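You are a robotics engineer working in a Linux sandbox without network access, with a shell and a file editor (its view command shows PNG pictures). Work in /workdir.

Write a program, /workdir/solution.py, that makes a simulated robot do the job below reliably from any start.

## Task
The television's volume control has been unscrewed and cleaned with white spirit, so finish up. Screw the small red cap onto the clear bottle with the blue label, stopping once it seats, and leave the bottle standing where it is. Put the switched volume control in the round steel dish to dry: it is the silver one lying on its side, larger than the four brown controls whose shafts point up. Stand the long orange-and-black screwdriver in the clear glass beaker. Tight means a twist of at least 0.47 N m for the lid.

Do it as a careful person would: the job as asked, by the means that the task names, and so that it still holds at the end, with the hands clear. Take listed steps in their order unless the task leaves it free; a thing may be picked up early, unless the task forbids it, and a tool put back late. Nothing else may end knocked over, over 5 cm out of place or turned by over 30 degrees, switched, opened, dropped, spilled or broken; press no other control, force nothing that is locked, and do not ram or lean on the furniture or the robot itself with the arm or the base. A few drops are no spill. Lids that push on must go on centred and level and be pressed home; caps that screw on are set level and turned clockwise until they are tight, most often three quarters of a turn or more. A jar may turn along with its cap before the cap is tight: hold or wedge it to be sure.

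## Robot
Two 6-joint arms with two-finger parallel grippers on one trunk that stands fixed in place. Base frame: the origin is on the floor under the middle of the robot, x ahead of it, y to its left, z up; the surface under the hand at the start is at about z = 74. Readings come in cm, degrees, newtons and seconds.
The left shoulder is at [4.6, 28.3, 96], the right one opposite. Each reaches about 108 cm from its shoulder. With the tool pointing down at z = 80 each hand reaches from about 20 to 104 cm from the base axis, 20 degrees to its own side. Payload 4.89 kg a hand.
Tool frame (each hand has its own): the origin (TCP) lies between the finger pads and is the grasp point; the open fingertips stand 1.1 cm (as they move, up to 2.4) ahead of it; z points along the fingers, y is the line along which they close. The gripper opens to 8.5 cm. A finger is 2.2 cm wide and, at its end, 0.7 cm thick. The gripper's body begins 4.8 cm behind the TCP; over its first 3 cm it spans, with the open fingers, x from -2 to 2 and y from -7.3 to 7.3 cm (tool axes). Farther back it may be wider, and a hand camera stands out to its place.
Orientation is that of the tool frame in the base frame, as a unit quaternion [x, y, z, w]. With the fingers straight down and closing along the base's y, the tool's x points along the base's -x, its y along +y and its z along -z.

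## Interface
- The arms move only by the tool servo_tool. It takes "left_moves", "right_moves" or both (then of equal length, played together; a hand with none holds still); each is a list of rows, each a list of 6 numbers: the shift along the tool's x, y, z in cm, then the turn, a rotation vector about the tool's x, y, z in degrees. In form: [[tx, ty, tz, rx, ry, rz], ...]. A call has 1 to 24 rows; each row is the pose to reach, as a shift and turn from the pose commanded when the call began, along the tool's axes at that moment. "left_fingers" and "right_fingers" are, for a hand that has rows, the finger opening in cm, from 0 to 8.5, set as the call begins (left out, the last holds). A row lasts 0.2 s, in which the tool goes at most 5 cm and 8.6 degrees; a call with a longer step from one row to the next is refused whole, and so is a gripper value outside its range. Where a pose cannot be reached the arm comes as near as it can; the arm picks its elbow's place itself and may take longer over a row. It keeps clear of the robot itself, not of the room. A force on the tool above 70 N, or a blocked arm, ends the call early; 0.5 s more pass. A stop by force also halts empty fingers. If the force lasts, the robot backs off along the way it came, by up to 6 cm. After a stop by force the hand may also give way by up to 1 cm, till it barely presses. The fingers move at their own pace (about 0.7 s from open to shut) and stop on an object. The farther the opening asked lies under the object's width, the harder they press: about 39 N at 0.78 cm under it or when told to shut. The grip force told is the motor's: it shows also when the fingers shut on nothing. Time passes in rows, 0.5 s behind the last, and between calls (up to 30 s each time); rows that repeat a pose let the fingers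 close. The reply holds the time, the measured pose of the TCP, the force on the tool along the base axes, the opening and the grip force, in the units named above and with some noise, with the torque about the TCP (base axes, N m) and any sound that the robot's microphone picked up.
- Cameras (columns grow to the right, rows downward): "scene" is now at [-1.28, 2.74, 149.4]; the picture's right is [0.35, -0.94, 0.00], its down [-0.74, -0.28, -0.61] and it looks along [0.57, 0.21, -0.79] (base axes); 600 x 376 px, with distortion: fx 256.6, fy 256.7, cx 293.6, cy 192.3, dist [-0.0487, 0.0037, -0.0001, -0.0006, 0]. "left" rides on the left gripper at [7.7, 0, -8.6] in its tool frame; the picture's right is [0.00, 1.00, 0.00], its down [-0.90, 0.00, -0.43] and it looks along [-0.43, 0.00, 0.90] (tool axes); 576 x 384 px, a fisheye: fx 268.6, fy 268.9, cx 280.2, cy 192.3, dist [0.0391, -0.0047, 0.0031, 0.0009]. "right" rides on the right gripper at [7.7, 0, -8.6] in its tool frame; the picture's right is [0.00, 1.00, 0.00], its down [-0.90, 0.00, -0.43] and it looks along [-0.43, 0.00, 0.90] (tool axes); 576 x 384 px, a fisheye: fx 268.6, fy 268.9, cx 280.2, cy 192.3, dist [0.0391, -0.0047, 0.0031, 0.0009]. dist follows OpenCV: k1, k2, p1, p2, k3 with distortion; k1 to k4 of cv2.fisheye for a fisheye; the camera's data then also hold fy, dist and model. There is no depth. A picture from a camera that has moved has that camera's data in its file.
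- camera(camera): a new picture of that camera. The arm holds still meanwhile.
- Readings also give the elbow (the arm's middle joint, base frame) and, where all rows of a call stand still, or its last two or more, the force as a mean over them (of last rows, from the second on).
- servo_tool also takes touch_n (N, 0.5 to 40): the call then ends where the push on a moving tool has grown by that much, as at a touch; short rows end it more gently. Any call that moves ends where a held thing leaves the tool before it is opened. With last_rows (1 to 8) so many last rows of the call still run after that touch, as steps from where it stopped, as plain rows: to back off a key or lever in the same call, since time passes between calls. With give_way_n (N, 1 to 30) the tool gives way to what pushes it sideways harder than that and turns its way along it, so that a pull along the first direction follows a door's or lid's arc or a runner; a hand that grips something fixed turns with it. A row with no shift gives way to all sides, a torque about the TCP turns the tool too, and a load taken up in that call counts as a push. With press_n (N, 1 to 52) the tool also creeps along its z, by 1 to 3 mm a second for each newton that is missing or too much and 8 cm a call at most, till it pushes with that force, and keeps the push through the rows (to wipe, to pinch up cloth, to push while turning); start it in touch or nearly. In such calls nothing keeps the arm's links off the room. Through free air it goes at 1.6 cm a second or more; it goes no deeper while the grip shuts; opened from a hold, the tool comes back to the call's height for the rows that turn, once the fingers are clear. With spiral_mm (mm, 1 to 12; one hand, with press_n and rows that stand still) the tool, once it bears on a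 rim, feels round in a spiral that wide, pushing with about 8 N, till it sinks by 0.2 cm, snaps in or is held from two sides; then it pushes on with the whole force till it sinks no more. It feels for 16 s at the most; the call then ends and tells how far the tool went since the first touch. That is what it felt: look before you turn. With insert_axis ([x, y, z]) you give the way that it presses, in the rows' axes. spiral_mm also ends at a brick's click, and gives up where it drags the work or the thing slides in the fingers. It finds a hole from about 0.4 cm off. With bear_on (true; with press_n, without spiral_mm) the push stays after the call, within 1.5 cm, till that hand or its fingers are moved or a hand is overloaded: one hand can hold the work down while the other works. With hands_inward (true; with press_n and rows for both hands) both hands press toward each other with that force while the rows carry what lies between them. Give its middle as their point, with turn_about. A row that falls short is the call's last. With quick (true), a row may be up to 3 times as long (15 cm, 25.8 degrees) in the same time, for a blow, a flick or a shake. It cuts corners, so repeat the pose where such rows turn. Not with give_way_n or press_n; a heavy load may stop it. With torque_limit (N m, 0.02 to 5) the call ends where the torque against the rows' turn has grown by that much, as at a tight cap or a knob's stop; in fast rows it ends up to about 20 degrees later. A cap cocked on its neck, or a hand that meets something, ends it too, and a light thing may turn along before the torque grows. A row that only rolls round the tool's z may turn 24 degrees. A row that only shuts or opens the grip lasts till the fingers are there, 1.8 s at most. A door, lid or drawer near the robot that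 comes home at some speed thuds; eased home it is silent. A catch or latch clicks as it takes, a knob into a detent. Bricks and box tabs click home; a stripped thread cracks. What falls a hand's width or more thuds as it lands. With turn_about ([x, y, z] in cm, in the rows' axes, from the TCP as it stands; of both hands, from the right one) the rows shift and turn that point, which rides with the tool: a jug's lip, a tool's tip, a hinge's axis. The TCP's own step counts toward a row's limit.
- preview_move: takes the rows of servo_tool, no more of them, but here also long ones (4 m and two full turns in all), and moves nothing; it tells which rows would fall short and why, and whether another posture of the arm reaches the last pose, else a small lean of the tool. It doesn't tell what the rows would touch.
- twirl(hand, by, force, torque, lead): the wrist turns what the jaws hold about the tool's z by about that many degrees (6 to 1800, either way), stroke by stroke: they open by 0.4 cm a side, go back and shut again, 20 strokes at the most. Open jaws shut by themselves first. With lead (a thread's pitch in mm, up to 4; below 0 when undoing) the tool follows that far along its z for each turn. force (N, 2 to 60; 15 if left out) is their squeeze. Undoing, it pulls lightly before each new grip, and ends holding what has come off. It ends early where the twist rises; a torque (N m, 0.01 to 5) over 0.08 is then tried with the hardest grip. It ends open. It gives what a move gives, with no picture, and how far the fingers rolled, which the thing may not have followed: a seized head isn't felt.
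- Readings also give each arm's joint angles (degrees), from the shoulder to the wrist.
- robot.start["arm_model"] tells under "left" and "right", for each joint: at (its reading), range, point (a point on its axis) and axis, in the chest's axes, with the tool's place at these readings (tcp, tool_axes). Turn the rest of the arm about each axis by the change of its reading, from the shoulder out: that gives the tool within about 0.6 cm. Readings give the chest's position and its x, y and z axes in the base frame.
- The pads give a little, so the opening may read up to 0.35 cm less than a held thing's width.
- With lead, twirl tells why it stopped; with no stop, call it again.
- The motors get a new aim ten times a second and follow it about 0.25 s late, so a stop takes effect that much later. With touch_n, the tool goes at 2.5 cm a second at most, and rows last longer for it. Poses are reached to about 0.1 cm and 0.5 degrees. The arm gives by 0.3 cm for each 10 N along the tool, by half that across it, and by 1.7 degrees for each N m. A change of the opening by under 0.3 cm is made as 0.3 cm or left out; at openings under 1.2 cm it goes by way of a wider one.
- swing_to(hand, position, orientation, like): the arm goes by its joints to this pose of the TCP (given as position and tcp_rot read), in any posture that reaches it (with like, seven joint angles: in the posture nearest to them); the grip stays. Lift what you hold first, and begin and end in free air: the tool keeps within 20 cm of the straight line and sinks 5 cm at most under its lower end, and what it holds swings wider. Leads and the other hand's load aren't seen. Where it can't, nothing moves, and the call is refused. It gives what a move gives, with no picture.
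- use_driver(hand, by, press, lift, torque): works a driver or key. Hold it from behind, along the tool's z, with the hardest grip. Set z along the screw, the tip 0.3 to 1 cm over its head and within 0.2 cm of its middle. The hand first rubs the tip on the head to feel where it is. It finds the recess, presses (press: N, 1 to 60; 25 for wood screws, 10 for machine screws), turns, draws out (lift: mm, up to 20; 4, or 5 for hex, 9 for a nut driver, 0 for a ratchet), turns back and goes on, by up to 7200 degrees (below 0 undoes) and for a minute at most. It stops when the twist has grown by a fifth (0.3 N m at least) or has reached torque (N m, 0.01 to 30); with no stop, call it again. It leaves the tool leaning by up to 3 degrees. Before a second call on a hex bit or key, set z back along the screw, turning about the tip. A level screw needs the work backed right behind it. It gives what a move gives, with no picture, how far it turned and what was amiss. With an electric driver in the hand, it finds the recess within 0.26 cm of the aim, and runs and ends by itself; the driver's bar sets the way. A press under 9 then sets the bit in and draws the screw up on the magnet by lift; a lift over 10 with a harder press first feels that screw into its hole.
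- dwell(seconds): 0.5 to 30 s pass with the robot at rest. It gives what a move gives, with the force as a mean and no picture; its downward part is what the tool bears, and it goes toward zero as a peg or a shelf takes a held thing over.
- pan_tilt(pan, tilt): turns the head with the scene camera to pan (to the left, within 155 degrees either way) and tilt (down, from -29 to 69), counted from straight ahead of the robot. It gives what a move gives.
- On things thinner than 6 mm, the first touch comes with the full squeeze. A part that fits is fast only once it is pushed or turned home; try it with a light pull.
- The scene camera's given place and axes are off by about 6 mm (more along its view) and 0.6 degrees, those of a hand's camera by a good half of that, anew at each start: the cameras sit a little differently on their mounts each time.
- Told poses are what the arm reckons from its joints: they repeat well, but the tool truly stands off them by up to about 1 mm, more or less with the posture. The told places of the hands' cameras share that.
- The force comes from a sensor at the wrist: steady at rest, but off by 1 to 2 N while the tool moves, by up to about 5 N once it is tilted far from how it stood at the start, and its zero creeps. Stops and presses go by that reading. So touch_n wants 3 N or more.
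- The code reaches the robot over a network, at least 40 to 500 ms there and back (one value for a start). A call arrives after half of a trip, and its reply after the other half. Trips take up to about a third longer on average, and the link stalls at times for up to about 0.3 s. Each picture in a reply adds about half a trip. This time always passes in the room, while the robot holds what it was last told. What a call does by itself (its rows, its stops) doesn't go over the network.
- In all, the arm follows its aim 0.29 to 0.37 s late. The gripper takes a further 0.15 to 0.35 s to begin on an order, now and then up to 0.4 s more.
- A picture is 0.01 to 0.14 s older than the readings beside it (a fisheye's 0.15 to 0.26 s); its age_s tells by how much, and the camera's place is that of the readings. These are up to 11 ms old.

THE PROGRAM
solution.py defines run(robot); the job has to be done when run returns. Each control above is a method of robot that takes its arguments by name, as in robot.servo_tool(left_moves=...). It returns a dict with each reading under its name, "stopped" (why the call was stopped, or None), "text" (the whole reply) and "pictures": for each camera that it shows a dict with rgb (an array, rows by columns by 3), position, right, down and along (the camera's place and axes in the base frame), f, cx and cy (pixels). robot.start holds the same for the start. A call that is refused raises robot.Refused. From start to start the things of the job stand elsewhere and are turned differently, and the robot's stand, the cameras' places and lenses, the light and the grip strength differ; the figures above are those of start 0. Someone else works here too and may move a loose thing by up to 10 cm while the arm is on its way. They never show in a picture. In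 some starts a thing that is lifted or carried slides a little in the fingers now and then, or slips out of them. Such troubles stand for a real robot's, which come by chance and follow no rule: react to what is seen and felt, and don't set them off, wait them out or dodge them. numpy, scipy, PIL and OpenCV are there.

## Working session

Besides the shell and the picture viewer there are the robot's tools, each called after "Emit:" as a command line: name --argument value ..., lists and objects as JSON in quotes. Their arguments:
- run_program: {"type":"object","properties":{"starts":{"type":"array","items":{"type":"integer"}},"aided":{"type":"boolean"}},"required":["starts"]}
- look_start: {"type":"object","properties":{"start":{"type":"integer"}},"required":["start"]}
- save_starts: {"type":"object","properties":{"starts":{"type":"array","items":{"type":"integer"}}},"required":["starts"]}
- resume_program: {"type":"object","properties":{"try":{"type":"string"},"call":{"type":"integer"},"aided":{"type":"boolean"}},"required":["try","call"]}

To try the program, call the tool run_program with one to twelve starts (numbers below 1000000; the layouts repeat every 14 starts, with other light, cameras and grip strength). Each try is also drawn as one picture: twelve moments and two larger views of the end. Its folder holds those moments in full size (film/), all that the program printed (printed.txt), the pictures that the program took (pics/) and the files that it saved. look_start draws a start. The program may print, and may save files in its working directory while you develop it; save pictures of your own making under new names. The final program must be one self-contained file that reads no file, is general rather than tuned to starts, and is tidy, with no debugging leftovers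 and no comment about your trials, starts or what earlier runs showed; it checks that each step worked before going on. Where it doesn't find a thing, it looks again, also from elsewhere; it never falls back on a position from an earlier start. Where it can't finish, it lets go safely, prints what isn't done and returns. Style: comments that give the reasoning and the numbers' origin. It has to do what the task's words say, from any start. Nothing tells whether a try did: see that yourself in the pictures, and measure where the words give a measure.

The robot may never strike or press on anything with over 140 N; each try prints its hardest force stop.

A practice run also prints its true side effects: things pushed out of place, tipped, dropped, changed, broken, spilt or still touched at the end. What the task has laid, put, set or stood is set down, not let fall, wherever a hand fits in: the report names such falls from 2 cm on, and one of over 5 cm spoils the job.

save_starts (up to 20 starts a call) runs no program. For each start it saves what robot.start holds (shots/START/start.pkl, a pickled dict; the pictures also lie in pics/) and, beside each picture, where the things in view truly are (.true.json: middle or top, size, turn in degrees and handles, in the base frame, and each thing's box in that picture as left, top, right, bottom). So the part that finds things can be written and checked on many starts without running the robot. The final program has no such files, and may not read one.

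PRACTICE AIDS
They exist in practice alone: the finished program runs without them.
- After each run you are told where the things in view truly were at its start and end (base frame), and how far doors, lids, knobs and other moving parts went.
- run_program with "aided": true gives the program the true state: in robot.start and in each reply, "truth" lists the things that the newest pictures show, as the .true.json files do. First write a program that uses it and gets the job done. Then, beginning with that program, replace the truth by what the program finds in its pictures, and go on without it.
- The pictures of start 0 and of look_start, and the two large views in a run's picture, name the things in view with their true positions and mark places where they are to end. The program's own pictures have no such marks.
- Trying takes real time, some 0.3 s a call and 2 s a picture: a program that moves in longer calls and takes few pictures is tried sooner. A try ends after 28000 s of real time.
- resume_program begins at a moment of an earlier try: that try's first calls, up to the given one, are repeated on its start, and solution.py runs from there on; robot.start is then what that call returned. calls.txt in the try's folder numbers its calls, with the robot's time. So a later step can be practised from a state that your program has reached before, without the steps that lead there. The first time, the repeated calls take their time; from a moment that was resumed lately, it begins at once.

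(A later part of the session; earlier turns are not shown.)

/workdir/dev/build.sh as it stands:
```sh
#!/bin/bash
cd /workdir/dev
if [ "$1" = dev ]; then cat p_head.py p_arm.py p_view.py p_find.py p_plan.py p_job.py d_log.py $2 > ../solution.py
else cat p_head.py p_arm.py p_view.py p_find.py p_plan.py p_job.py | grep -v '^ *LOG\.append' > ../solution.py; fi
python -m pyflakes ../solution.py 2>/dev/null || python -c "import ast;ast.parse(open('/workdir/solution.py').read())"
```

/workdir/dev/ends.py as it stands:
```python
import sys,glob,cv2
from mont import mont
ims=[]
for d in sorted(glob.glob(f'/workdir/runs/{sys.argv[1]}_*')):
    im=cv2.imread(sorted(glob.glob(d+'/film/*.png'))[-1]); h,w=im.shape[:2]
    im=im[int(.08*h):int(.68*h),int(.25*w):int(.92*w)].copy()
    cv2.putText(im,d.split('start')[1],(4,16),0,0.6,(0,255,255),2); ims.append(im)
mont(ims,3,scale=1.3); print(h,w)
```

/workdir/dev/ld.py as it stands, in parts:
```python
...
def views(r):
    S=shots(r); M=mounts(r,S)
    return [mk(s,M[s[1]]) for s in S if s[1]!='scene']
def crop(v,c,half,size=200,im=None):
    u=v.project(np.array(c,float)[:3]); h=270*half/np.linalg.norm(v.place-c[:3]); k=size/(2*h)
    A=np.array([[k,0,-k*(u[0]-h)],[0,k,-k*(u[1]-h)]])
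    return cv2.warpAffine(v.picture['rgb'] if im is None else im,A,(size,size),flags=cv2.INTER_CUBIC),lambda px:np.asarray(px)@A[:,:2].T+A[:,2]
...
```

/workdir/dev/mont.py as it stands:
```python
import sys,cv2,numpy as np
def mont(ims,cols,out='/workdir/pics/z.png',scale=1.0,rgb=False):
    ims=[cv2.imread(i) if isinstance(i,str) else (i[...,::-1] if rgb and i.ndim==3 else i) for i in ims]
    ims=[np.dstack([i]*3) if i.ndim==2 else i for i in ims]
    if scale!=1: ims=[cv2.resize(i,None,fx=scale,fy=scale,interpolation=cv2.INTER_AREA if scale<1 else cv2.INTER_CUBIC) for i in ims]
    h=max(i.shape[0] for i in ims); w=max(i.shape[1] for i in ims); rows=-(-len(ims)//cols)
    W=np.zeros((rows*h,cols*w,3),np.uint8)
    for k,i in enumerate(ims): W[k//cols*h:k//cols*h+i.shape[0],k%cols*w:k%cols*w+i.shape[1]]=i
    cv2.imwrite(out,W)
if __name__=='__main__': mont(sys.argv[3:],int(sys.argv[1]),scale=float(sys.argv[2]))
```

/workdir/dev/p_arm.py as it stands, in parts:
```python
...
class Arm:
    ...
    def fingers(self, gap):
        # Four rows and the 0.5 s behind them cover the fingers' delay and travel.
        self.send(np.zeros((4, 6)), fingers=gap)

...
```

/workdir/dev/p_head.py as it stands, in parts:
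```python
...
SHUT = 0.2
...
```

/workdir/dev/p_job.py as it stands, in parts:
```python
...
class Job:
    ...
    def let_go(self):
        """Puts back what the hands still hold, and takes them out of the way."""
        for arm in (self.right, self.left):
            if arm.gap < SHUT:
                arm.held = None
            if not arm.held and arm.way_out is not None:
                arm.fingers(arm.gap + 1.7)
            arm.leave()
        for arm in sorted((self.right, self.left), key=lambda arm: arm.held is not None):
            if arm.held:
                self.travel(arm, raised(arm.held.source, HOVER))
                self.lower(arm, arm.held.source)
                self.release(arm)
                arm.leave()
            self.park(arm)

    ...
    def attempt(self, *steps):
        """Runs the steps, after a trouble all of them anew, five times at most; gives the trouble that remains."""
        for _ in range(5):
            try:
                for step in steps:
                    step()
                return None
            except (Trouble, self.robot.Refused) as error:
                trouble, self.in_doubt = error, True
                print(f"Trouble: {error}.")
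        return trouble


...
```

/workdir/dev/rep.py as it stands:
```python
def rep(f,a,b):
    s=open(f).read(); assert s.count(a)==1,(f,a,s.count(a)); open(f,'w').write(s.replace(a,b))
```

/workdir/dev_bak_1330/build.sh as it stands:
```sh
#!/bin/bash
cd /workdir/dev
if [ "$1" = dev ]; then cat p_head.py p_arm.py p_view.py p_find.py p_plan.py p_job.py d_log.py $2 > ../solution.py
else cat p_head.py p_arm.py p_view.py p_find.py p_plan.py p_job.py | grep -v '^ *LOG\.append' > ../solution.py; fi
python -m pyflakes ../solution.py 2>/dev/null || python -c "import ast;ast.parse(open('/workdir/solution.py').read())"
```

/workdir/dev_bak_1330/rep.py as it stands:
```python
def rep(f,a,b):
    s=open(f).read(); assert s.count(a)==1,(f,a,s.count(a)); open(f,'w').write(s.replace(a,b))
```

View /workdir/pics/z.png

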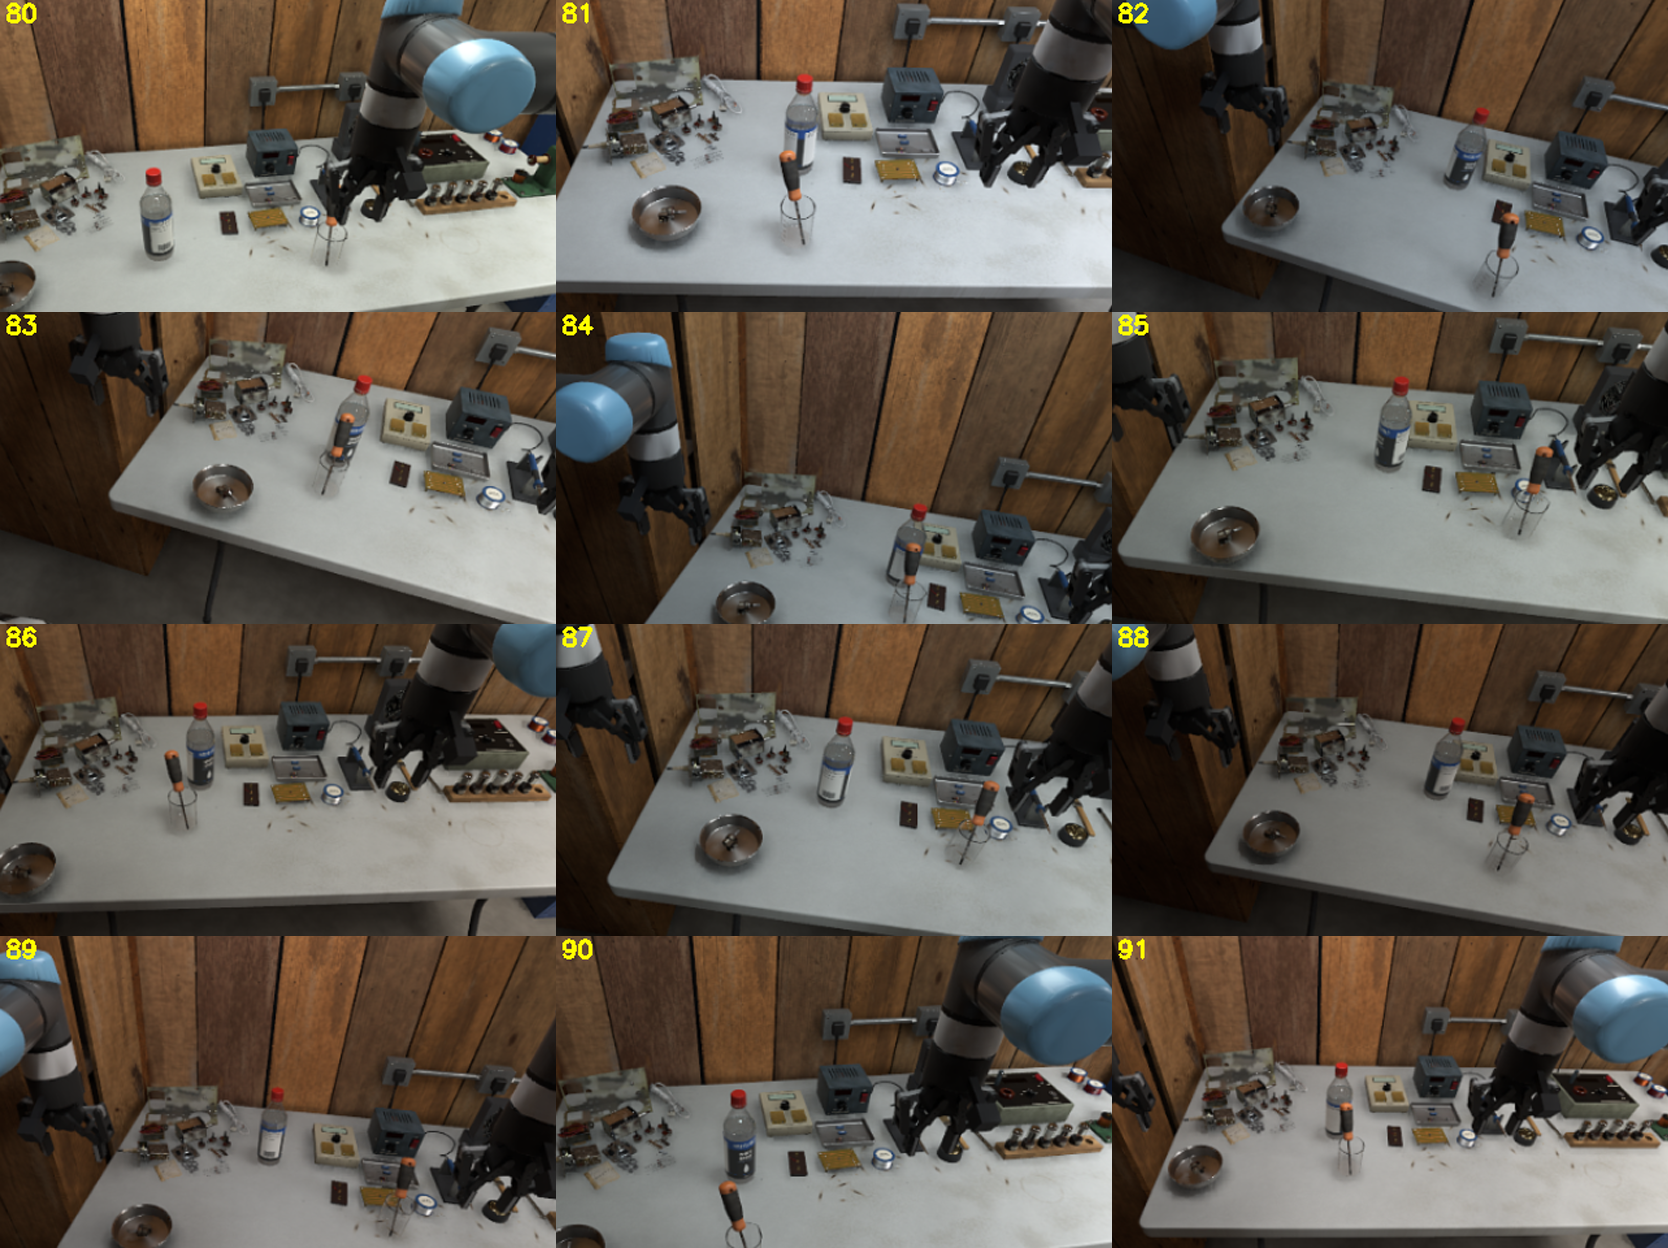

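```bash
cd /workdir/dev; cat > e6.py <<'E'
from rep import rep
rep('p_job.py','''            if arm.gap < SHUT:
                arm.held = None
            if not arm.held and arm.way_out is not None:
                arm.fingers(arm.gap + 1.7)
''','''            # Fingers that have lost their load are opened too, or the robot goes on stopping for that loss.
            if arm.gap < SHUT or (not arm.held and arm.way_out is not None):
                arm.held = None
                arm.fingers(arm.gap + 1.7)
''')
rep('p_job.py','''five times at most; gives the trouble that remains."""
        for _ in range(5):''','''seven times at most; gives the trouble that remains."""
        for _ in range(7):''')
E
python e6.py; ./build.sh dev; awk 'length>120{print FILENAME": "FNR": "length}' p_job.py | head -3
```

```text
(no output)
```

Emit:
run_program --starts '[85,92,93,94,95,96,97,98,99,100,101,102]' --aided true

```text
start 85: the program ran to its end; ended at 763 s after 356 calls; force stops 0; side effects: none; picture: runs/034_start85/film.png
truly, at the start (base frame, cm): white spirit bottle middle [87.5, -5.9, 86.1], turned -145.0 degrees; switched volume control middle [97.3, 4.5, 75.2], turned -58.0 degrees; steel parts dish middle [55.8, 28.7, 76.1], turned -167.0 degrees; cross screwdriver middle [62.4, -7.6, 75.5], turned -73.0 degrees; lab beaker middle [69.0, -36.8, 78.7], turned 94.0 degrees
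truly, at the end (base frame, cm): white spirit bottle middle [87.6, -6.1, 86.1], turned -149.0 degrees; switched volume control middle [55.9, 28.7, 76.6], turned -58.0 degrees; steel parts dish middle [55.8, 28.7, 76.1], turned -167.0 degrees; cross screwdriver middle [70.9, -37.0, 83.9], turned 172.0 degrees; lab beaker middle [69.0, -36.8, 78.7], turned 94.0 degrees; volume shaft middle [58.0, 26.6, 76.6], turned to 0.0 degrees (shut 0.0, open 300.0)
truly, parts that move: soldering station switch turns from 0 (shut) to 24 (open) degrees: -0 at the start, -0 to -0 on the way, -0 at the end; meter range dial turns from 0 (shut) to 180 (open) degrees: 0 at the start, 0 to 0 on the way, 0 at the end; temperature dial turns from 0 (shut) to 270 (open) degrees: 0 at the start, 0 to 0 on the way, 0 at the end; nylon tuning sleeve turns from 0 (shut) to 300 (open) degrees: -0 at the start, -0 to -0 on the way, -0 at the end; volume shaft turns from 0 (shut) to 300 (open) degrees: 0 at the start, 0 to 0 on the way, 0 at the end; 1M control shaft turns from 0 (shut) to 280 (open) degrees: 0 at the start, 0 to 0 on the way, 0 at the end; 50K control shaft turns from 0 (shut) to 280 (open) degrees: 0 at the start, 0 to 0 on the way, 0 at the end; 250K control shaft turns from 0 (shut) to 280 (open) degrees: 0 at the start, 0 to 0 on the way, 0 at the end
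Trouble: the cap slipped out of the fingers.
Trouble: the cap slipped out of the fingers.
Trouble: the cap slipped out of the fingers.
 763.3 end cpu 67 pics 51

start 92: the program ran to its end; ended at 394 s after 188 calls; force stops 0; side effects: none; picture: runs/034_start92/film.png
truly, at the start (base frame, cm): white spirit bottle middle [81.2, -9.7, 86.1], turned -161.0 degrees; switched volume control middle [93.8, 3.0, 75.2], turned 155.0 degrees; steel parts dish middle [59.6, 23.6, 76.1], turned 107.0 degrees; cross screwdriver middle [63.5, -33.6, 75.5], turned 67.0 degrees; lab beaker middle [47.4, -32.9, 78.7], turned 19.0 degrees
truly, at the end (base frame, cm): white spirit bottle middle [81.2, -9.8, 86.1], turned -161.0 degrees; switched volume control middle [59.7, 23.6, 76.6], turned 166.0 degrees; steel parts dish middle [59.6, 23.6, 76.1], turned 107.0 degrees; cross screwdriver middle [49.3, -33.6, 83.9], turned 154.0 degrees; lab beaker middle [47.4, -32.9, 78.7], turned 19.0 degrees; volume shaft middle [56.7, 23.7, 76.6], turned to -0.0 degrees (shut 0.0, open 300.0); lid middle [81.2, -9.8, 97.6], turned 31.0 degrees
truly, parts that move: soldering station switch turns from 0 (shut) to 24 (open) degrees: -0 at the start, -0 to -0 on the way, -0 at the end; temperature dial turns from 0 (shut) to 270 (open) degrees: 0 at the start, 0 to 0 on the way, 0 at the end; meter range dial turns from 0 (shut) to 180 (open) degrees: 0 at the start, 0 to 0 on the way, 0 at the end; nylon tuning sleeve turns from 0 (shut) to 300 (open) degrees: -0 at the start, -0 to -0 on the way, -0 at the end; black tuning shaft turns from 0 (shut) to 270 (open) degrees: -0 at the start, -0 to -0 on the way, -0 at the end; volume shaft turns from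 0 (shut) to 300 (open) degrees: 0 at the start, 0 to 0 on the way, -0 at the end; 1M control shaft turns from 0 (shut) to 280 (open) degrees: 0 at the start, 0 to 0 on the way, 0 at the end; channel shaft turns from 0 (shut) to 330 (open) degrees: 0 at the start, 0 to 0 on the way, 0 at the end
 393.8 end cpu 31 pics 25

start 93: the program ran to its end; ended at 329 s after 181 calls; force stops 0; side effects: none; picture: runs/034_start93/film.png
truly, at the start (base frame, cm): white spirit bottle middle [91.9, -1.7, 86.1], turned 126.0 degrees; switched volume control middle [80.4, 17.9, 75.2], turned -2.0 degrees; steel parts dish middle [55.8, 27.5, 76.1], turned -4.0 degrees; cross screwdriver middle [53.8, -2.3, 75.5], turned 121.0 degrees; lab beaker middle [58.4, -21.8, 78.7], turned -127.0 degrees
truly, at the end (base frame, cm): white spirit bottle middle [92.4, -1.8, 86.1], turned 121.0 degrees; switched volume control middle [56.0, 27.6, 76.6], turned -3.0 degrees; steel parts dish middle [55.8, 27.5, 76.1], turned -4.0 degrees; cross screwdriver middle [60.2, -21.7, 83.9], turned -176.0 degrees; lab beaker middle [58.4, -21.8, 78.7], turned -127.0 degrees; volume shaft middle [58.9, 28.0, 76.6], turned to 0.0 degrees (shut 0.0, open 300.0)
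truly, parts that move: soldering station switch turns from 0 (shut) to 24 (open) degrees: -0 at the start, -0 to -0 on the way, -0 at the end; meter range dial turns from 0 (shut) to 180 (open) degrees: 0 at the start, 0 to 0 on the way, 0 at the end; temperature dial turns from 0 (shut) to 270 (open) degrees: 0 at the start, 0 to 0 on the way, 0 at the end; volume shaft turns from 0 (shut) to 300 (open) degrees: 0 at the start, 0 to 0 on the way, 0 at the end; black tuning shaft turns from 0 (shut) to 270 (open) degrees: -0 at the start, -0 to -0 on the way, -0 at the end; nylon tuning sleeve turns from 0 (shut) to 300 (open) degrees: -0 at the start, -0 to -0 on the way, -0 at the end; 50K control shaft turns from 0 (shut) to 280 (open) degrees: 0 at the start, 0 to 0 on the way, 0 at the end; channel shaft turns from 0 (shut) to 330 (open) degrees: 0 at the start, 0 to 0 on the way, 0 at the end
 329.1 end cpu 23 pics 22

start 94: the program ran to its end; ended at 591 s after 281 calls; force stops 0; side effects: none; picture: runs/034_start94/film.png
truly, at the start (base frame, cm): white spirit bottle middle [79.8, -2.7, 86.1], turned 171.0 degrees; switched volume control middle [94.9, 3.7, 75.2], turned 78.0 degrees; steel parts dish middle [70.2, 33.6, 76.1], turned 179.0 degrees; cross screwdriver middle [61.1, -11.6, 75.5], turned 100.0 degrees; lab beaker middle [70.9, -44.0, 78.7], turned 37.0 degrees
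truly, at the end (base frame, cm): white spirit bottle middle [79.9, -2.7, 86.1], turned 172.0 degrees; switched volume control middle [70.3, 33.7, 76.6], turned 79.0 degrees; steel parts dish middle [70.2, 33.6, 76.1], turned 179.0 degrees; cross screwdriver middle [72.4, -44.5, 83.7], turned 165.0 degrees; lab beaker middle [70.8, -44.0, 78.7], turned 37.0 degrees
truly, parts that move: meter range dial turns from 0 (shut) to 180 (open) degrees: 0 at the start, 0 to 0 on the way, 0 at the end; temperature dial turns from 0 (shut) to 270 (open) degrees: 0 at the start, 0 to 0 on the way, 0 at the end; black tuning shaft turns from 0 (shut) to 270 (open) degrees: -0 at the start, -0 to -0 on the way, -0 at the end; nylon tuning sleeve turns from 0 (shut) to 300 (open) degrees: -0 at the start, -0 to -0 on the way, -0 at the end; 50K control shaft turns from 0 (shut) to 280 (open) degrees: 0 at the start, 0 to 0 on the way, 0 at the end; 250K control shaft turns from 0 (shut) to 280 (open) degrees: 0 at the start, 0 to 0 on the way, 0 at the end; volume shaft turns from 0 (shut) to 300 (open) degrees: 0 at the start, 0 to 0 on the way, 0 at the end; 1M control shaft turns from 0 (shut) to 280 (open) degrees: 0 at the start, 0 to 0 on the way, 0 at the end
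Trouble: the control slipped out of the fingers.
Trouble: the control slipped out of the fingers.
 590.4 end cpu 91 pics 49

start 95: the program ran to its end; ended at 1055 s after 442 calls; force stops 0; side effects: switch pot tipped; picture: runs/034_start95/film.png
truly, at the start (base frame, cm): white spirit bottle middle [89.4, -9.1, 86.1], turned 90.0 degrees; switched volume control middle [86.3, 5.1, 75.2], turned -16.0 degrees; steel parts dish middle [70.3, 20.1, 76.1], turned 17.0 degrees; cross screwdriver middle [68.4, -34.1, 75.5], turned -177.0 degrees; lab beaker middle [66.4, -7.5, 78.7], turned -145.0 degrees
truly, at the end (base frame, cm): white spirit bottle middle [89.4, -9.2, 86.1], turned 89.0 degrees; steel parts dish middle [70.3, 20.1, 76.1], turned 17.0 degrees; cross screwdriver middle [67.7, -7.1, 83.6], turned -154.0 degrees; lab beaker middle [66.4, -7.5, 78.7], turned -145.0 degrees
truly, parts that move: volume shaft turns from 0 (shut) to 300 (open) degrees: 0 at the start, 0 to 0 on the way, 0 at the end; meter range dial turns from 0 (shut) to 180 (open) degrees: 0 at the start, 0 to 0 on the way, 0 at the end; temperature dial turns from 0 (shut) to 270 (open) degrees: 0 at the start, 0 to 0 on the way, 0 at the end; soldering station switch turns from 0 (shut) to 24 (open) degrees: -0 at the start, -0 to -0 on the way, -0 at the end; black tuning shaft turns from 0 (shut) to 270 (open) degrees: -0 at the start, -0 to -0 on the way, -0 at the end; nylon tuning sleeve turns from 0 (shut) to 300 (open) degrees: -0 at the start, -0 to -0 on the way, -0 at the end; 50K control shaft turns from 0 (shut) to 280 (open) degrees: 0 at the start, 0 to 0 on the way, 0 at the end; 1M control shaft turns from 0 (shut) to 280 (open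) degrees: 0 at the start, 0 to 0 on the way, 0 at the end
Trouble: the control slipped out of the fingers.
Trouble: the control has not been seen.
Trouble: the control has not been seen.
Trouble: the control has not been seen.
Trouble: the control has not been seen.
Trouble: the control has not been seen.
Trouble: the control has not been seen.
Not done: put the volume control in the dish, since the control has not been seen.
1054.8 end cpu 201 pics 101

start 96: the program ran to its end; ended at 606 s after 301 calls; force stops 0; side effects: none; picture: runs/034_start96/film.png
truly, at the start (base frame, cm): white spirit bottle middle [91.4, -8.4, 86.1], turned -58.0 degrees; switched volume control middle [84.7, 4.5, 75.2], turned -27.0 degrees; steel parts dish middle [59.1, 37.2, 76.1], turned -90.0 degrees; cross screwdriver middle [72.8, -3.4, 75.5], turned 0.0 degrees; lab beaker middle [56.9, -20.0, 78.7], turned -141.0 degrees
truly, at the end (base frame, cm): white spirit bottle middle [91.3, -8.5, 86.1], turned -59.0 degrees; switched volume control middle [59.4, 37.2, 76.6], turned -148.0 degrees; steel parts dish middle [59.1, 37.2, 76.1], turned -90.0 degrees; cross screwdriver middle [58.9, -19.4, 83.9], turned -173.0 degrees; lab beaker middle [56.9, -20.0, 78.7], turned -141.0 degrees; volume shaft middle [57.2, 35.2, 76.6], turned to -0.0 degrees (shut 0.0, open 300.0)
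truly, parts that move: soldering station switch turns from 0 (shut) to 24 (open) degrees: -0 at the start, -0 to -0 on the way, -0 at the end; volume shaft turns from 0 (shut) to 300 (open) degrees: 0 at the start, 0 to 0 on the way, -0 at the end; meter range dial turns from 0 (shut) to 180 (open) degrees: 0 at the start, 0 to 0 on the way, 0 at the end; temperature dial turns from 0 (shut) to 270 (open) degrees: 0 at the start, 0 to 0 on the way, 0 at the end; black tuning shaft turns from 0 (shut) to 270 (open) degrees: -0 at the start, -0 to -0 on the way, -0 at the end; nylon tuning sleeve turns from 0 (shut) to 300 (open) degrees: -0 at the start, -0 to -0 on the way, -0 at the end; 1M control shaft turns from 0 (shut) to 280 (open) degrees: 0 at the start, 0 to 0 on the way, 0 at the end; 50K control shaft turns from 0 (shut) to 280 (open) degrees: 0 at the start, 0 to 0 on the way, 0 at the end
Trouble: the control is not where it was.
 606.4 end cpu 108 pics 56

start 97: the program ran to its end; ended at 352 s after 184 calls; force stops 0; side effects: none; picture: runs/034_start97/film.png
truly, at the start (base frame, cm): white spirit bottle middle [88.5, -5.3, 86.1], turned -49.0 degrees; switched volume control middle [85.6, 8.1, 75.2], turned -126.0 degrees; steel parts dish middle [64.5, 20.4, 76.1], turned -31.0 degrees; cross screwdriver middle [60.4, -12.2, 75.5], turned 38.0 degrees; lab beaker middle [76.0, -4.0, 78.7], turned -8.0 degrees
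truly, at the end (base frame, cm): white spirit bottle middle [88.7, -5.2, 86.1], turned -50.0 degrees; switched volume control middle [64.0, 19.9, 76.6], turned -126.0 degrees; steel parts dish middle [64.5, 20.4, 76.1], turned -31.0 degrees; cross screwdriver middle [77.6, -3.6, 83.7], turned -180.0 degrees; lab beaker middle [76.0, -4.0, 78.7], turned -8.0 degrees; volume shaft middle [62.8, 17.1, 76.6], turned to 0.0 degrees (shut 0.0, open 300.0)
truly, parts that move: meter range dial turns from 0 (shut) to 180 (open) degrees: 0 at the start, 0 to 0 on the way, 0 at the end; temperature dial turns from 0 (shut) to 270 (open) degrees: 0 at the start, 0 to 0 on the way, 0 at the end; volume shaft turns from 0 (shut) to 300 (open) degrees: 0 at the start, 0 to 0 on the way, 0 at the end; black tuning shaft turns from 0 (shut) to 270 (open) degrees: -0 at the start, -0 to -0 on the way, -0 at the end; nylon tuning sleeve turns from 0 (shut) to 300 (open) degrees: -0 at the start, -0 to -0 on the way, -0 at the end; 1M control shaft turns from 0 (shut) to 280 (open) degrees: 0 at the start, 0 to 0 on the way, 0 at the end; 50K control shaft turns from 0 (shut) to 280 (open) degrees: 0 at the start, 0 to 0 on the way, 0 at the end; channel shaft turns from 0 (shut) to 330 (open) degrees: 0 at the start, 0 to 0 on the way, 0 at the end
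 351.9 end cpu 27 pics 22

start 98: the program ran to its end; ended at 407 s after 220 calls; force stops 0; side effects: none; picture: runs/034_start98/film.png
truly, at the start (base frame, cm): white spirit bottle middle [87.2, -12.2, 86.1], turned 24.0 degrees; switched volume control middle [79.4, 8.9, 75.2], turned -129.0 degrees; steel parts dish middle [62.7, 25.1, 76.1], turned -175.0 degrees; cross screwdriver middle [57.9, -10.6, 75.5], turned 96.0 degrees; lab beaker middle [73.8, -13.6, 78.7], turned 88.0 degrees
truly, at the end (base frame, cm): white spirit bottle middle [87.2, -12.3, 86.1], turned 25.0 degrees; switched volume control middle [62.8, 25.1, 76.6], turned -129.0 degrees; steel parts dish middle [62.7, 25.1, 76.1], turned -175.0 degrees; cross screwdriver middle [75.3, -13.2, 83.7], turned -166.0 degrees; lab beaker middle [73.8, -13.6, 78.7], turned 88.0 degrees
truly, parts that move: soldering station switch turns from 0 (shut) to 24 (open) degrees: -0 at the start, -0 to -0 on the way, -0 at the end; volume shaft turns from 0 (shut) to 300 (open) degrees: 0 at the start, 0 to 0 on the way, 0 at the end; meter range dial turns from 0 (shut) to 180 (open) degrees: 0 at the start, 0 to 0 on the way, 0 at the end; temperature dial turns from 0 (shut) to 270 (open) degrees: 0 at the start, 0 to 0 on the way, 0 at the end; black tuning shaft turns from 0 (shut) to 270 (open) degrees: -0 at the start, -0 to -0 on the way, -0 at the end; nylon tuning sleeve turns from 0 (shut) to 300 (open) degrees: -0 at the start, -0 to -0 on the way, -0 at the end; 1M control shaft turns from 0 (shut) to 280 (open) degrees: 0 at the start, 0 to 0 on the way, 0 at the end; 50K control shaft turns from 0 (shut) to 280 (open) degrees: 0 at the start, 0 to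 0 on the way, 0 at the end
Trouble: the screwdriver slipped out of the fingers.
 406.9 end cpu 30 pics 31

start 99: the program ran to its end; ended at 513 s after 289 calls; force stops 0; side effects: none; picture: runs/034_start99/film.png
truly, at the start (base frame, cm): white spirit bottle middle [87.5, -5.9, 86.1], turned -145.0 degrees; switched volume control middle [97.3, 4.5, 75.2], turned -58.0 degrees; steel parts dish middle [55.8, 28.7, 76.1], turned -167.0 degrees; cross screwdriver middle [62.4, -7.6, 75.5], turned -73.0 degrees; lab beaker middle [69.0, -36.8, 78.7], turned 94.0 degrees
truly, at the end (base frame, cm): white spirit bottle middle [87.5, -6.0, 86.1], turned -148.0 degrees; switched volume control middle [55.8, 28.8, 76.6], turned -58.0 degrees; steel parts dish middle [55.8, 28.7, 76.1], turned -167.0 degrees; cross screwdriver middle [71.8, -36.7, 83.6], turned 170.0 degrees; lab beaker middle [69.0, -36.8, 78.7], turned 94.0 degrees; volume shaft middle [57.9, 26.6, 76.6], turned to -0.0 degrees (shut 0.0, open 300.0)
truly, parts that move: soldering station switch turns from 0 (shut) to 24 (open) degrees: -0 at the start, -0 to -0 on the way, -0 at the end; meter range dial turns from 0 (shut) to 180 (open) degrees: 0 at the start, 0 to 0 on the way, 0 at the end; temperature dial turns from 0 (shut) to 270 (open) degrees: 0 at the start, 0 to 0 on the way, 0 at the end; nylon tuning sleeve turns from 0 (shut) to 300 (open) degrees: -0 at the start, -0 to -0 on the way, -0 at the end; volume shaft turns from 0 (shut) to 300 (open) degrees: 0 at the start, 0 to 0 on the way, -0 at the end; 1M control shaft turns from 0 (shut) to 280 (open) degrees: 0 at the start, 0 to 0 on the way, 0 at the end; 50K control shaft turns from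 0 (shut) to 280 (open) degrees: 0 at the start, 0 to 0 on the way, 0 at the end; 250K control shaft turns from 0 (shut) to 280 (open) degrees: 0 at the start, 0 to 0 on the way, 0 at the end
Trouble: the right arm stopped: stopped in row 5 (right hand): the held thing left the tool; the commanded pose is now the measured one.
Trouble: the screwdriver slipped out of the fingers.
Trouble: the screwdriver slipped out of the fingers.
Trouble: the screwdriver slipped out of the fingers.
 513.3 end cpu 48 pics 49

start 100: the program ran to its end; ended at 366 s after 196 calls; force stops 0; side effects: none; picture: runs/034_start100/film.png
truly, at the start (base frame, cm): white spirit bottle middle [88.9, -3.3, 86.1], turned -51.0 degrees; switched volume control middle [103.2, 8.8, 75.2], turned 82.0 degrees; steel parts dish middle [56.1, 38.5, 76.1], turned -86.0 degrees; cross screwdriver middle [57.0, 7.2, 75.5], turned 152.0 degrees; lab beaker middle [73.1, 1.6, 78.7], turned -163.0 degrees; lid middle [70.0, 10.0, 75.1], turned -90.0 degrees; taped neon lamp packet middle [84.5, 33.1, 74.3], turned -90.0 degrees; large snap bushing middle [86.6, 27.3, 74.3], turned -90.0 degrees; nylon tuning sleeve middle [87.9, 45.4, 77.4], turned to -0.0 degrees (shut 0.0, open 300.0)
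truly, at the end (base frame, cm): white spirit bottle middle [88.9, -3.3, 86.1], turned -51.0 degrees; switched volume control middle [56.0, 39.8, 76.6], turned 82.0 degrees; steel parts dish middle [56.1, 38.5, 76.1], turned -86.0 degrees; cross screwdriver middle [74.4, 2.1, 83.6], turned -157.0 degrees; lab beaker middle [73.1, 1.6, 78.7], turned -163.0 degrees
truly, parts that move: nylon tuning sleeve turns from 0 (shut) to 300 (open) degrees: -0 at the start, -0 to -0 on the way, -0 at the end; soldering station switch turns from 0 (shut) to 24 (open) degrees: -0 at the start, -0 to -0 on the way, -0 at the end; meter range dial turns from 0 (shut) to 180 (open) degrees: 0 at the start, 0 to 0 on the way, 0 at the end; temperature dial turns from 0 (shut) to 270 (open) degrees: 0 at the start, 0 to 0 on the way, 0 at the end; channel shaft turns from 0 (shut) to 330 (open) degrees: 0 at the start, 0 to 0 on the way, 0 at the end; 500R control shaft turns from 0 (shut) to 280 (open) degrees: 0 at the start, 0 to 0 on the way, 0 at the end; 1M control shaft turns from 0 (shut) to 280 (open) degrees: 0 at the start, 0 to 0 on the way, 0 at the end; volume shaft turns from 0 (shut) to 300 (open) degrees: 0 at the start, 0 to 0 on the way, -0 at the end
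 366.3 end cpu 26 pics 22

start 101: the program ran to its end; ended at 865 s after 350 calls; force stops 0; side effects: none; picture: runs/034_start101/film.png
truly, at the start (base frame, cm): white spirit bottle middle [80.7, -6.5, 86.1], turned 136.0 degrees; switched volume control middle [95.4, -5.0, 75.2], turned 0.0 degrees; steel parts dish middle [59.5, 16.6, 76.1], turned -127.0 degrees; cross screwdriver middle [53.9, -15.7, 75.5], turned 42.0 degrees; lab beaker middle [66.2, -38.8, 78.7], turned 158.0 degrees; lid middle [65.0, 0.0, 75.1], turned -90.0 degrees
truly, at the end (base frame, cm): white spirit bottle middle [80.8, -6.9, 86.1], turned 131.0 degrees; switched volume control middle [59.7, 16.7, 76.6], turned 18.0 degrees; steel parts dish middle [59.5, 16.6, 76.1], turned -126.0 degrees; cross screwdriver middle [67.5, -38.8, 83.7], turned 170.0 degrees; lab beaker middle [66.2, -38.8, 78.7], turned 158.0 degrees
truly, parts that move: soldering station switch turns from 0 (shut) to 24 (open) degrees: -0 at the start, -0 to -0 on the way, -0 at the end; meter range dial turns from 0 (shut) to 180 (open) degrees: 0 at the start, 0 to 0 on the way, 0 at the end; temperature dial turns from 0 (shut) to 270 (open) degrees: 0 at the start, 0 to 0 on the way, 0 at the end; volume shaft turns from 0 (shut) to 300 (open) degrees: 0 at the start, 0 to 0.5 on the way, -0 at the end; nylon tuning sleeve turns from 0 (shut) to 300 (open) degrees: -0 at the start, -0 to -0 on the way, -0 at the end; black tuning shaft turns from 0 (shut) to 270 (open) degrees: -0 at the start, -0 to -0 on the way, -0 at the end; 1M control shaft turns from 0 (shut) to 280 (open) degrees: 0 at the start, 0 to 0 on the way, 0 at the end; 50K control shaft turns from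 0 (shut) to 280 (open) degrees: 0 at the start, 0 to 0 on the way, 0 at the end
Trouble: the left arm stopped: stopped in row 20 (left hand): the held thing left the tool; the commanded pose is now the measured one.
Trouble: the control slipped out of the fingers.
Trouble: the left arm stopped: stopped in row 2 (left hand): the held thing left the tool; the commanded pose is now the measured one.
Trouble: the control slipped out of the fingers.
Trouble: the control slipped out of the fingers.
 865.0 end cpu 106 pics 63

start 102: the program ran to its end; ended at 365 s after 190 calls; force stops 0; side effects: none; picture: runs/034_start102/film.png
truly, at the start (base frame, cm): white spirit bottle middle [88.5, -15.8, 86.1], turned 179.0 degrees; switched volume control middle [98.4, 0.5, 75.2], turned -108.0 degrees; steel parts dish middle [59.6, 27.1, 76.1], turned 91.0 degrees; cross screwdriver middle [68.3, -18.2, 75.5], turned 177.0 degrees; lab beaker middle [63.9, -32.1, 78.7], turned -127.0 degrees; lid middle [70.0, 0.0, 75.1], turned -90.0 degrees
truly, at the end (base frame, cm): white spirit bottle middle [88.5, -15.8, 86.1], turned -180.0 degrees; switched volume control middle [59.7, 26.0, 76.6], turned -121.0 degrees; steel parts dish middle [59.6, 27.1, 76.1], turned 91.0 degrees; cross screwdriver middle [65.8, -32.2, 83.9], turned 176.0 degrees; lab beaker middle [63.9, -32.1, 78.7], turned -126.0 degrees
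truly, parts that move: soldering station switch turns from 0 (shut) to 24 (open) degrees: -0 at the start, -0 to -0 on the way, -0 at the end; meter range dial turns from 0 (shut) to 180 (open) degrees: 0 at the start, 0 to 0 on the way, 0 at the end; temperature dial turns from 0 (shut) to 270 (open) degrees: 0 at the start, 0 to 0 on the way, 0 at the end; volume shaft turns from 0 (shut) to 300 (open) degrees: 0 at the start, 0 to 0.3 on the way, 0.2 at the end; black tuning shaft turns from 0 (shut) to 270 (open) degrees: -0 at the start, -0 to -0 on the way, -0 at the end; nylon tuning sleeve turns from 0 (shut) to 300 (open) degrees: -0 at the start, -0 to -0 on the way, -0 at the end; 50K control shaft turns from 0 (shut) to 280 (open) degrees: 0 at the start, 0 to 0 on the way, 0 at the end; channel shaft turns from 0 (shut) to 330 (open) degrees: 0 at the start, 0 to 0 on the way, 0 at the end
 364.9 end cpu 31 pics 25
```

```bash
cd /workdir/runs; grep -n "dry_control" -A52 034_start95/log.txt | cut -c1-200 | head -62; cd ../dev; python - <<'E'
from ld import *
V=views('034_start95')
for i in (14,15,16,20,24,30): print(i,V[i].tag,V[i].T.get('control'))
E
```

```text
67: 279.5 > dry_control
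68- 279.5 > pick_up control
69- 285.1   pic14 left [ 86.4   5.4  86.9 -15.2   0. ]
70- 285.1   find beaker NONE
71- 285.1       ('grip the control', 2.47) [0.17, 0.0]
72- 285.1   find control [ 86.2   5.   75.2 345.1   0. ] err [-0.1  -0.06  0.  ] 1
73- 285.1       [0.55, 0.03]
74- 296.2    left [ 86.18   5.03  76.5  -14.7    0.  ] F [-0.3  0.   0.3] gap 3.6 40.4  []
75- 298.9 > put_in_dish
76- 301.2    left [ 78.19  12.72  87.77 -15.06   0.1 ] F [ 0.1 -0.3 -0.6] gap 0.0 28.0 stopped in row 6 (left hand): the held thing left the tool; the commanded pose i ['heard: thud']
77- 301.2       ('reach into the dish', 1.84)
78- 301.2 TROUBLE the control slipped out of the fingers
79- 301.2 > let_go
80- 303.5    left [ 78.22  12.71  87.76 -15.17  -0.02] F [ 0.1 -0.2 -0.8] gap 1.68 0.1  []
81- 307.2 > survey
82- 311.3   pic15 right [ 51.  -34.  104.  -19.8 -21.9]
83- 315.9   pic16 right [ 65.  -50.  108.  -20.   -0.3]
84- 321.0   pic17 right [ 65.  -18.  108.  -20.    0.2]
85- 325.8   pic18 right [ 87.  -28.  108.  -15.2   9.9]
86- 334.0   pic19 left [ 52.9  10.  103.9 -20.  -22.2]
87- 338.4   pic20 left [ 60.1  23.  108.  -20.   -0.1]
88- 343.5   pic21 left [ 76.9  -2.1 108.  -30.   -0.2]
89- 348.1   pic22 left [ 91.1  14.  106.  -30.2  15.3]
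90- 348.1   find bottle [89.6 -9.4 98.3  0.  90. ] err [ 0.2 -0.2 12.2]
91- 348.1       [0.36, 0.09]
92- 348.1   find dish [70.4 20.  78.2  0.  90. ] err [ 0.1 -0.1  2.1]
93- 348.1       [0.7, 0.46]
94- 348.1   find beaker [66.4 -7.8 83.3  0.  90. ] err [ 0.  -0.3  4.6]
95- 348.1       [0.69, 0.29]
96- 348.1   find screwdriver [ 73.8 -33.8  75.5 182.4  -4.3] err [-0.15  0.01  0.  ] -1 truepitch 0.0
97- 348.1       [0.33, 0.15, 0.62, 0.25]
98- 348.1   find control NONE
99- 348.1       [0.03 0.17 0.04 0.12] [0.27 0.44 0.2  0.29] [0.18 0.18 0.18 0.24] [0.18 0.16 0.17 0.21] [0.22 0.13 0.25 0.23] [0.22 0.31 0.29 0.27] [0.04, 0.04] [0.21 0.2  0.14 0.21] ('likely?', 0.21)
100- 348.1 > single_out_control
101- 348.1   control NONE bench 54.0 48.5
102- 348.1       [0.17 0.21 0.07 0.2 ] [0.3  0.2  0.39 0.38] [0.27 0.27 0.33 0.18] [0.22 0.24 0.4  0.22] [0.27 0.23 0.24 0.31] [0.28 0.41 0.17 0.28] [0.15, 0.14]
103: 374.8 > dry_control
104- 374.8 > pick_up control
105- 374.8 > inspect_control
106- 379.4   pic23 left [71.5 20.1 91.8 -7.3 11.8]
107- 385.7   pic24 left [  70.1   19.    91.8 -107.6   12.1]
108- 396.0   pic25 left [70.3 21.  91.8 92.4 12. ]
109- 396.0   find control NONE
110- 396.0       [0.11 0.08 0.11 0.14] [0.15 0.16 0.22 0.18] [0.17 0.13 0.1  0.2 ] [0.26 0.36 0.04 0.16] [0.23 0.17 0.17 0.19] [0.01, 0.01] [0.14 0.14 0.19 0.15] ('likely?', 0.19)
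111- 396.0 TROUBLE the control has not been seen
112- 396.0 > let_go
113- 412.2 > survey
114- 416.2   pic26 right [ 50.9 -22.  104.   19.9 -22. ]
115- 420.7   pic27 right [ 65.1 -37.9 107.9  20.4  -0.1]
116- 425.9   pic28 right [ 65.1  -6.  108.   19.8  -0.2]
117- 430.6   pic29 right [ 87.  -16.  108.   24.9   9.8]
118- 438.9   pic30 left [ 53.   22.  104.   20.1 -21.8]
119- 443.4   pic31 left [ 60.1  35.  108.   19.9  -0.1]
120- 448.4   pic32 left [ 77.   10.  107.9  10.3  -0.1]
121- 452.9   pic33 left [ 91.1  26.  106.    9.8  14.7]
122- 452.9   find bottle [89.6 -9.4 98.3  0.  90. ] err [ 0.2 -0.2 12.2]
123- 452.9       [0.4, 0.08]
124- 452.9   find dish [70.2 20.2 78.2  0.  90. ] err [-0.1  0.1  2.1]
125- 452.9       [0.72, 0.31]
126- 452.9   find beaker [66.4 -7.8 83.3  0.  90. ] err [ 0.  -0.3  4.6]
127- 452.9       [0.68, 0.35]
128- 452.9   find screwdriver [ 74.  -33.9  75.5 182.8  -4.3] err [-0.01 -0.13  0.  ] -0 truepitch 0.0
14 pick_up control {'name': 'switched volume control', 'centre': [86.3, 5.1, 75.2], 'size': [4.0, 3.6, 2.4], 'yaw': -16.0, 'tilt': 0, 'foot_top_z': [74.0, 76.4]}
15 survey {'name': 'switched volume control', 'centre': [77.4, 24.7, 75.1], 'size': [4.0, 3.6, 2.4], 'yaw': 129.0, 'tilt': 164, 'foot_top_z': [73.3, 76.9]}
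16 survey {'name': 'switched volume control', 'centre': [77.4, 24.7, 75.1], 'size': [4.0, 3.6, 2.4], 'yaw': 129.0, 'tilt': 164, 'foot_top_z': [73.3, 76.9]}
20 survey {'name': 'switched volume control', 'centre': [77.4, 24.7, 75.1], 'size': [4.0, 3.6, 2.4], 'yaw': 129.0, 'tilt': 164, 'foot_top_z': [73.3, 76.9]}
24 inspect_control {'name': 'switched volume control', 'centre': [77.4, 24.7, 75.1], 'size': [4.0, 3.6, 2.4], 'yaw': 129.0, 'tilt': 164, 'foot_top_z': [73.3, 76.9]}
30 survey {'name': 'switched volume control', 'centre': [77.4, 24.7, 75.1], 'size': [4.0, 3.6, 2.4], 'yaw': 129.0, 'tilt': 164, 'foot_top_z': [73.3, 76.9]}
```

```bash
cd /workdir/dev; cat > t62.py <<'E'
from ld import *
V=views('034_start95')
c=np.array([77.4,24.7,75.1])
ims=[crop(V[i],c,8,320)[0] for i in (19,20,21,22,23,24,25,31)]
mont(ims,4,rgb=True)
E
python t62.py; cd ../runs; for n in 96 99 101; do echo == $n; grep -E "TROUBLE|TRUTH|heard|NONE|> set_right|rest |left the tool|find control|> put_in|> inspect" 034_start$n/log.txt | grep -v "beaker NONE" | cut -c1-170 | head -40; done
```

```text
== 96
 236.3   find control [ 84.5   4.5  75.2 334.2   0. ] err [-0.19 -0.02  0.  ] 1
 250.4 > inspect_control
 253.3 TRUTH moved control [84.7, 4.5, 75.2] [94.0, 6.2, 75.2]
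 262.6   find control [ 94.1   6.4  75.2 244.    0. ] err [0.06 0.24 0.  ] 1
 262.6   rest 0 [ 93.9   6.5  75.2 239.9   0. ] err [-0.08  0.27  0.  ] -3 tilt 0
 276.6   find control [ 94.    6.2  75.2 244.1   0. ] err [-0.03  0.02  0.  ] 1
 281.4   find control [ 93.9   6.3  75.2 243.6   0. ] err [-0.06  0.06  0.  ] 1
 292.8 > put_in_dish
 311.1 > inspect_control
 330.1   find control NONE
 330.1   rest 3 [ 60.4  37.5  77.2 213.    0. ] err [0.15 0.12 0.6 ] 1 tilt 0
 342.3   find control NONE
 346.4   find control NONE
 351.4   find control NONE
 357.4   find control NONE
 357.4 TROUBLE the control is not where it was
 395.8   find control NONE
 445.2 > inspect_control
 463.1   find control NONE
 463.1   rest 0 [ 60.1  37.6  76.6 215.6   0. ] err [-0.08  0.22  0.  ] 4 tilt 0
 479.9   find control NONE
 484.1   find control [ 60.   37.5  76.6 216.    0. ] err [-0.22  0.09  0.  ] 4
 489.7   find control NONE
 494.4   find control [ 60.   37.5  76.6 215.1   0. ] err [-0.18  0.08  0.  ] 3
 500.0   find control NONE
 504.2   find control [ 60.   37.5  76.6 214.8   0. ] err [-0.17  0.1   0.  ] 3
 509.9   find control [ 60.   37.5  76.6 215.3   0. ] err [-0.17  0.07  0.  ] 3
 523.2 > put_in_dish
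 599.2 TRUTH moved screwdriver [56.8, -19.7, 84.5] [58.9, -19.4, 83.9]
== 99
 230.5   find control [ 97.2   4.7  75.2 303.4   0. ] err [-0.11  0.16  0.  ] 1
 242.0 > put_in_dish
 284.4    right [ 68.55  -1.45  84.68 107.36 -39.85] F [0.2 0.1 0.3] gap 0.8 1.7 stopped in row 5 (right hand): the held thing left the tool; the commanded pose  []
 284.4 TROUBLE the right arm stopped: stopped in row 5 (right hand): the held thing left the tool; the commanded pose is now the measured one
 286.4 TROUBLE the screwdriver slipped out of the fingers
 348.9    right [ 67.55  -1.2   87.24 111.8  -40.29] F [ 0.1 -0.1  0.2] gap 0.0 27.6 stopped in row 7 (right hand): the held thing left the tool; the commanded pose  []
 348.9 TROUBLE the screwdriver slipped out of the fingers
 413.4    right [ 71.5  -14.14  95.54  56.68 -12.38] F [-0.4  0.5 -0.5] gap 0.0 27.8 stopped in row 11 (right hand): the held thing left the tool; the commanded pose ['he
 413.4 TROUBLE the screwdriver slipped out of the fingers
 506.1 TRUTH moved screwdriver [69.8, -36.4, 84.3] [71.8, -36.7, 83.6]
== 101
 312.4   find control [95.3 -5.2 75.2  1.1  0. ] err [-0.05 -0.16  0.  ] 1
 329.6 > inspect_control
 341.6 TRUTH moved control [95.4, -5.0, 75.2] [87.3, -3.3, 75.2]
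 347.2   find control [ 87.2  -3.3  75.2 341.5   0. ] err [-0.1   0.03  0.  ] 1
 347.2   rest 0 [ 87.2  -3.3  75.2 341.5   0. ] err [-0.1   0.03  0.  ] 1 tilt 0
 365.5   find control [ 87.2  -3.4  75.2 340.3   0. ] err [-0.08 -0.08  0.  ] 0
 379.4 > put_in_dish
 384.9    left [ 60.29  17.02  88.36  85.67 -40.22] F [-0.3  0.1  0.7] gap 5.04 0.1 stopped in row 20 (left hand): the held thing left the tool; the commanded pose  ['hea
 384.9 TROUBLE the left arm stopped: stopped in row 20 (left hand): the held thing left the tool; the commanded pose is now the measured one
 391.0 TROUBLE the control slipped out of the fingers
 441.5   find control [58.8 16.8 76.6 17.1  0. ] err [-0.16 -0.03  0.  ] 2
 460.7 > inspect_control
 482.7   find control [59.  16.8 76.6 15.4  0. ] err [0.04 0.01 0.  ] 0
 482.7   rest 0 [59.  16.8 76.6 15.1  0. ] err [ 0.03 -0.03  0.  ] 0 tilt 0
 498.2   find control [59.  16.7 76.6 17.6  0. ] err [-0.02 -0.08  0.  ] 3
 511.7    left [58.98 16.7  80.43 17.49  0.21] F [ 0.8 -0.6  0.4] gap 2.48 0.1 stopped in row 2 (left hand): the held thing left the tool; the commanded pose i []
 511.7 TROUBLE the left arm stopped: stopped in row 2 (left hand): the held thing left the tool; the commanded pose is now the measured one
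 514.1 TROUBLE the control slipped out of the fingers
 564.8   find control [58.2 15.7 76.6 18.4  0. ] err [-0.27 -0.18  0.  ] 2
 586.1 > inspect_control
 608.2   find control [58.6 15.8 76.6 15.5  0. ] err [ 0.05 -0.08  0.  ] -1
 608.2   rest 0 [58.5 15.8 76.6 16.7  0. ] err [ 0.   -0.05  0.  ] 1 tilt 0
 624.2   find control [58.4 15.8 76.6 18.5  0. ] err [-0.08 -0.09  0.  ] 2
 641.7 > put_in_dish
 648.3    left [59.42 16.42 85.2  18.42 -0.23] F [ 0.7 -0.6  0.6] gap 0.0 26.9 stopped in row 4 (left hand): the held thing left the tool; the commanded pose i []
 648.3 TROUBLE the control slipped out of the fingers
 699.5   find control [59.2 15.1 76.6 18.9  0. ] err [-0.2  -0.09  0.  ] 2
 714.0 > inspect_control
 736.2   find control [59.4 15.2 76.6 16.3  0. ] err [-0.02  0.01  0.  ] -1
 736.2   rest 0 [59.4 15.2 76.6 15.6  0. ] err [-0.   -0.01  0.  ] -1 tilt 0
 749.5   find control [59.4 15.1 76.6 19.9  0. ] err [-0.02 -0.09  0.  ] 3
 766.1 > put_in_dish
 856.4 TRUTH moved screwdriver [65.8, -38.6, 84.5] [67.5, -38.8, 83.7]
```

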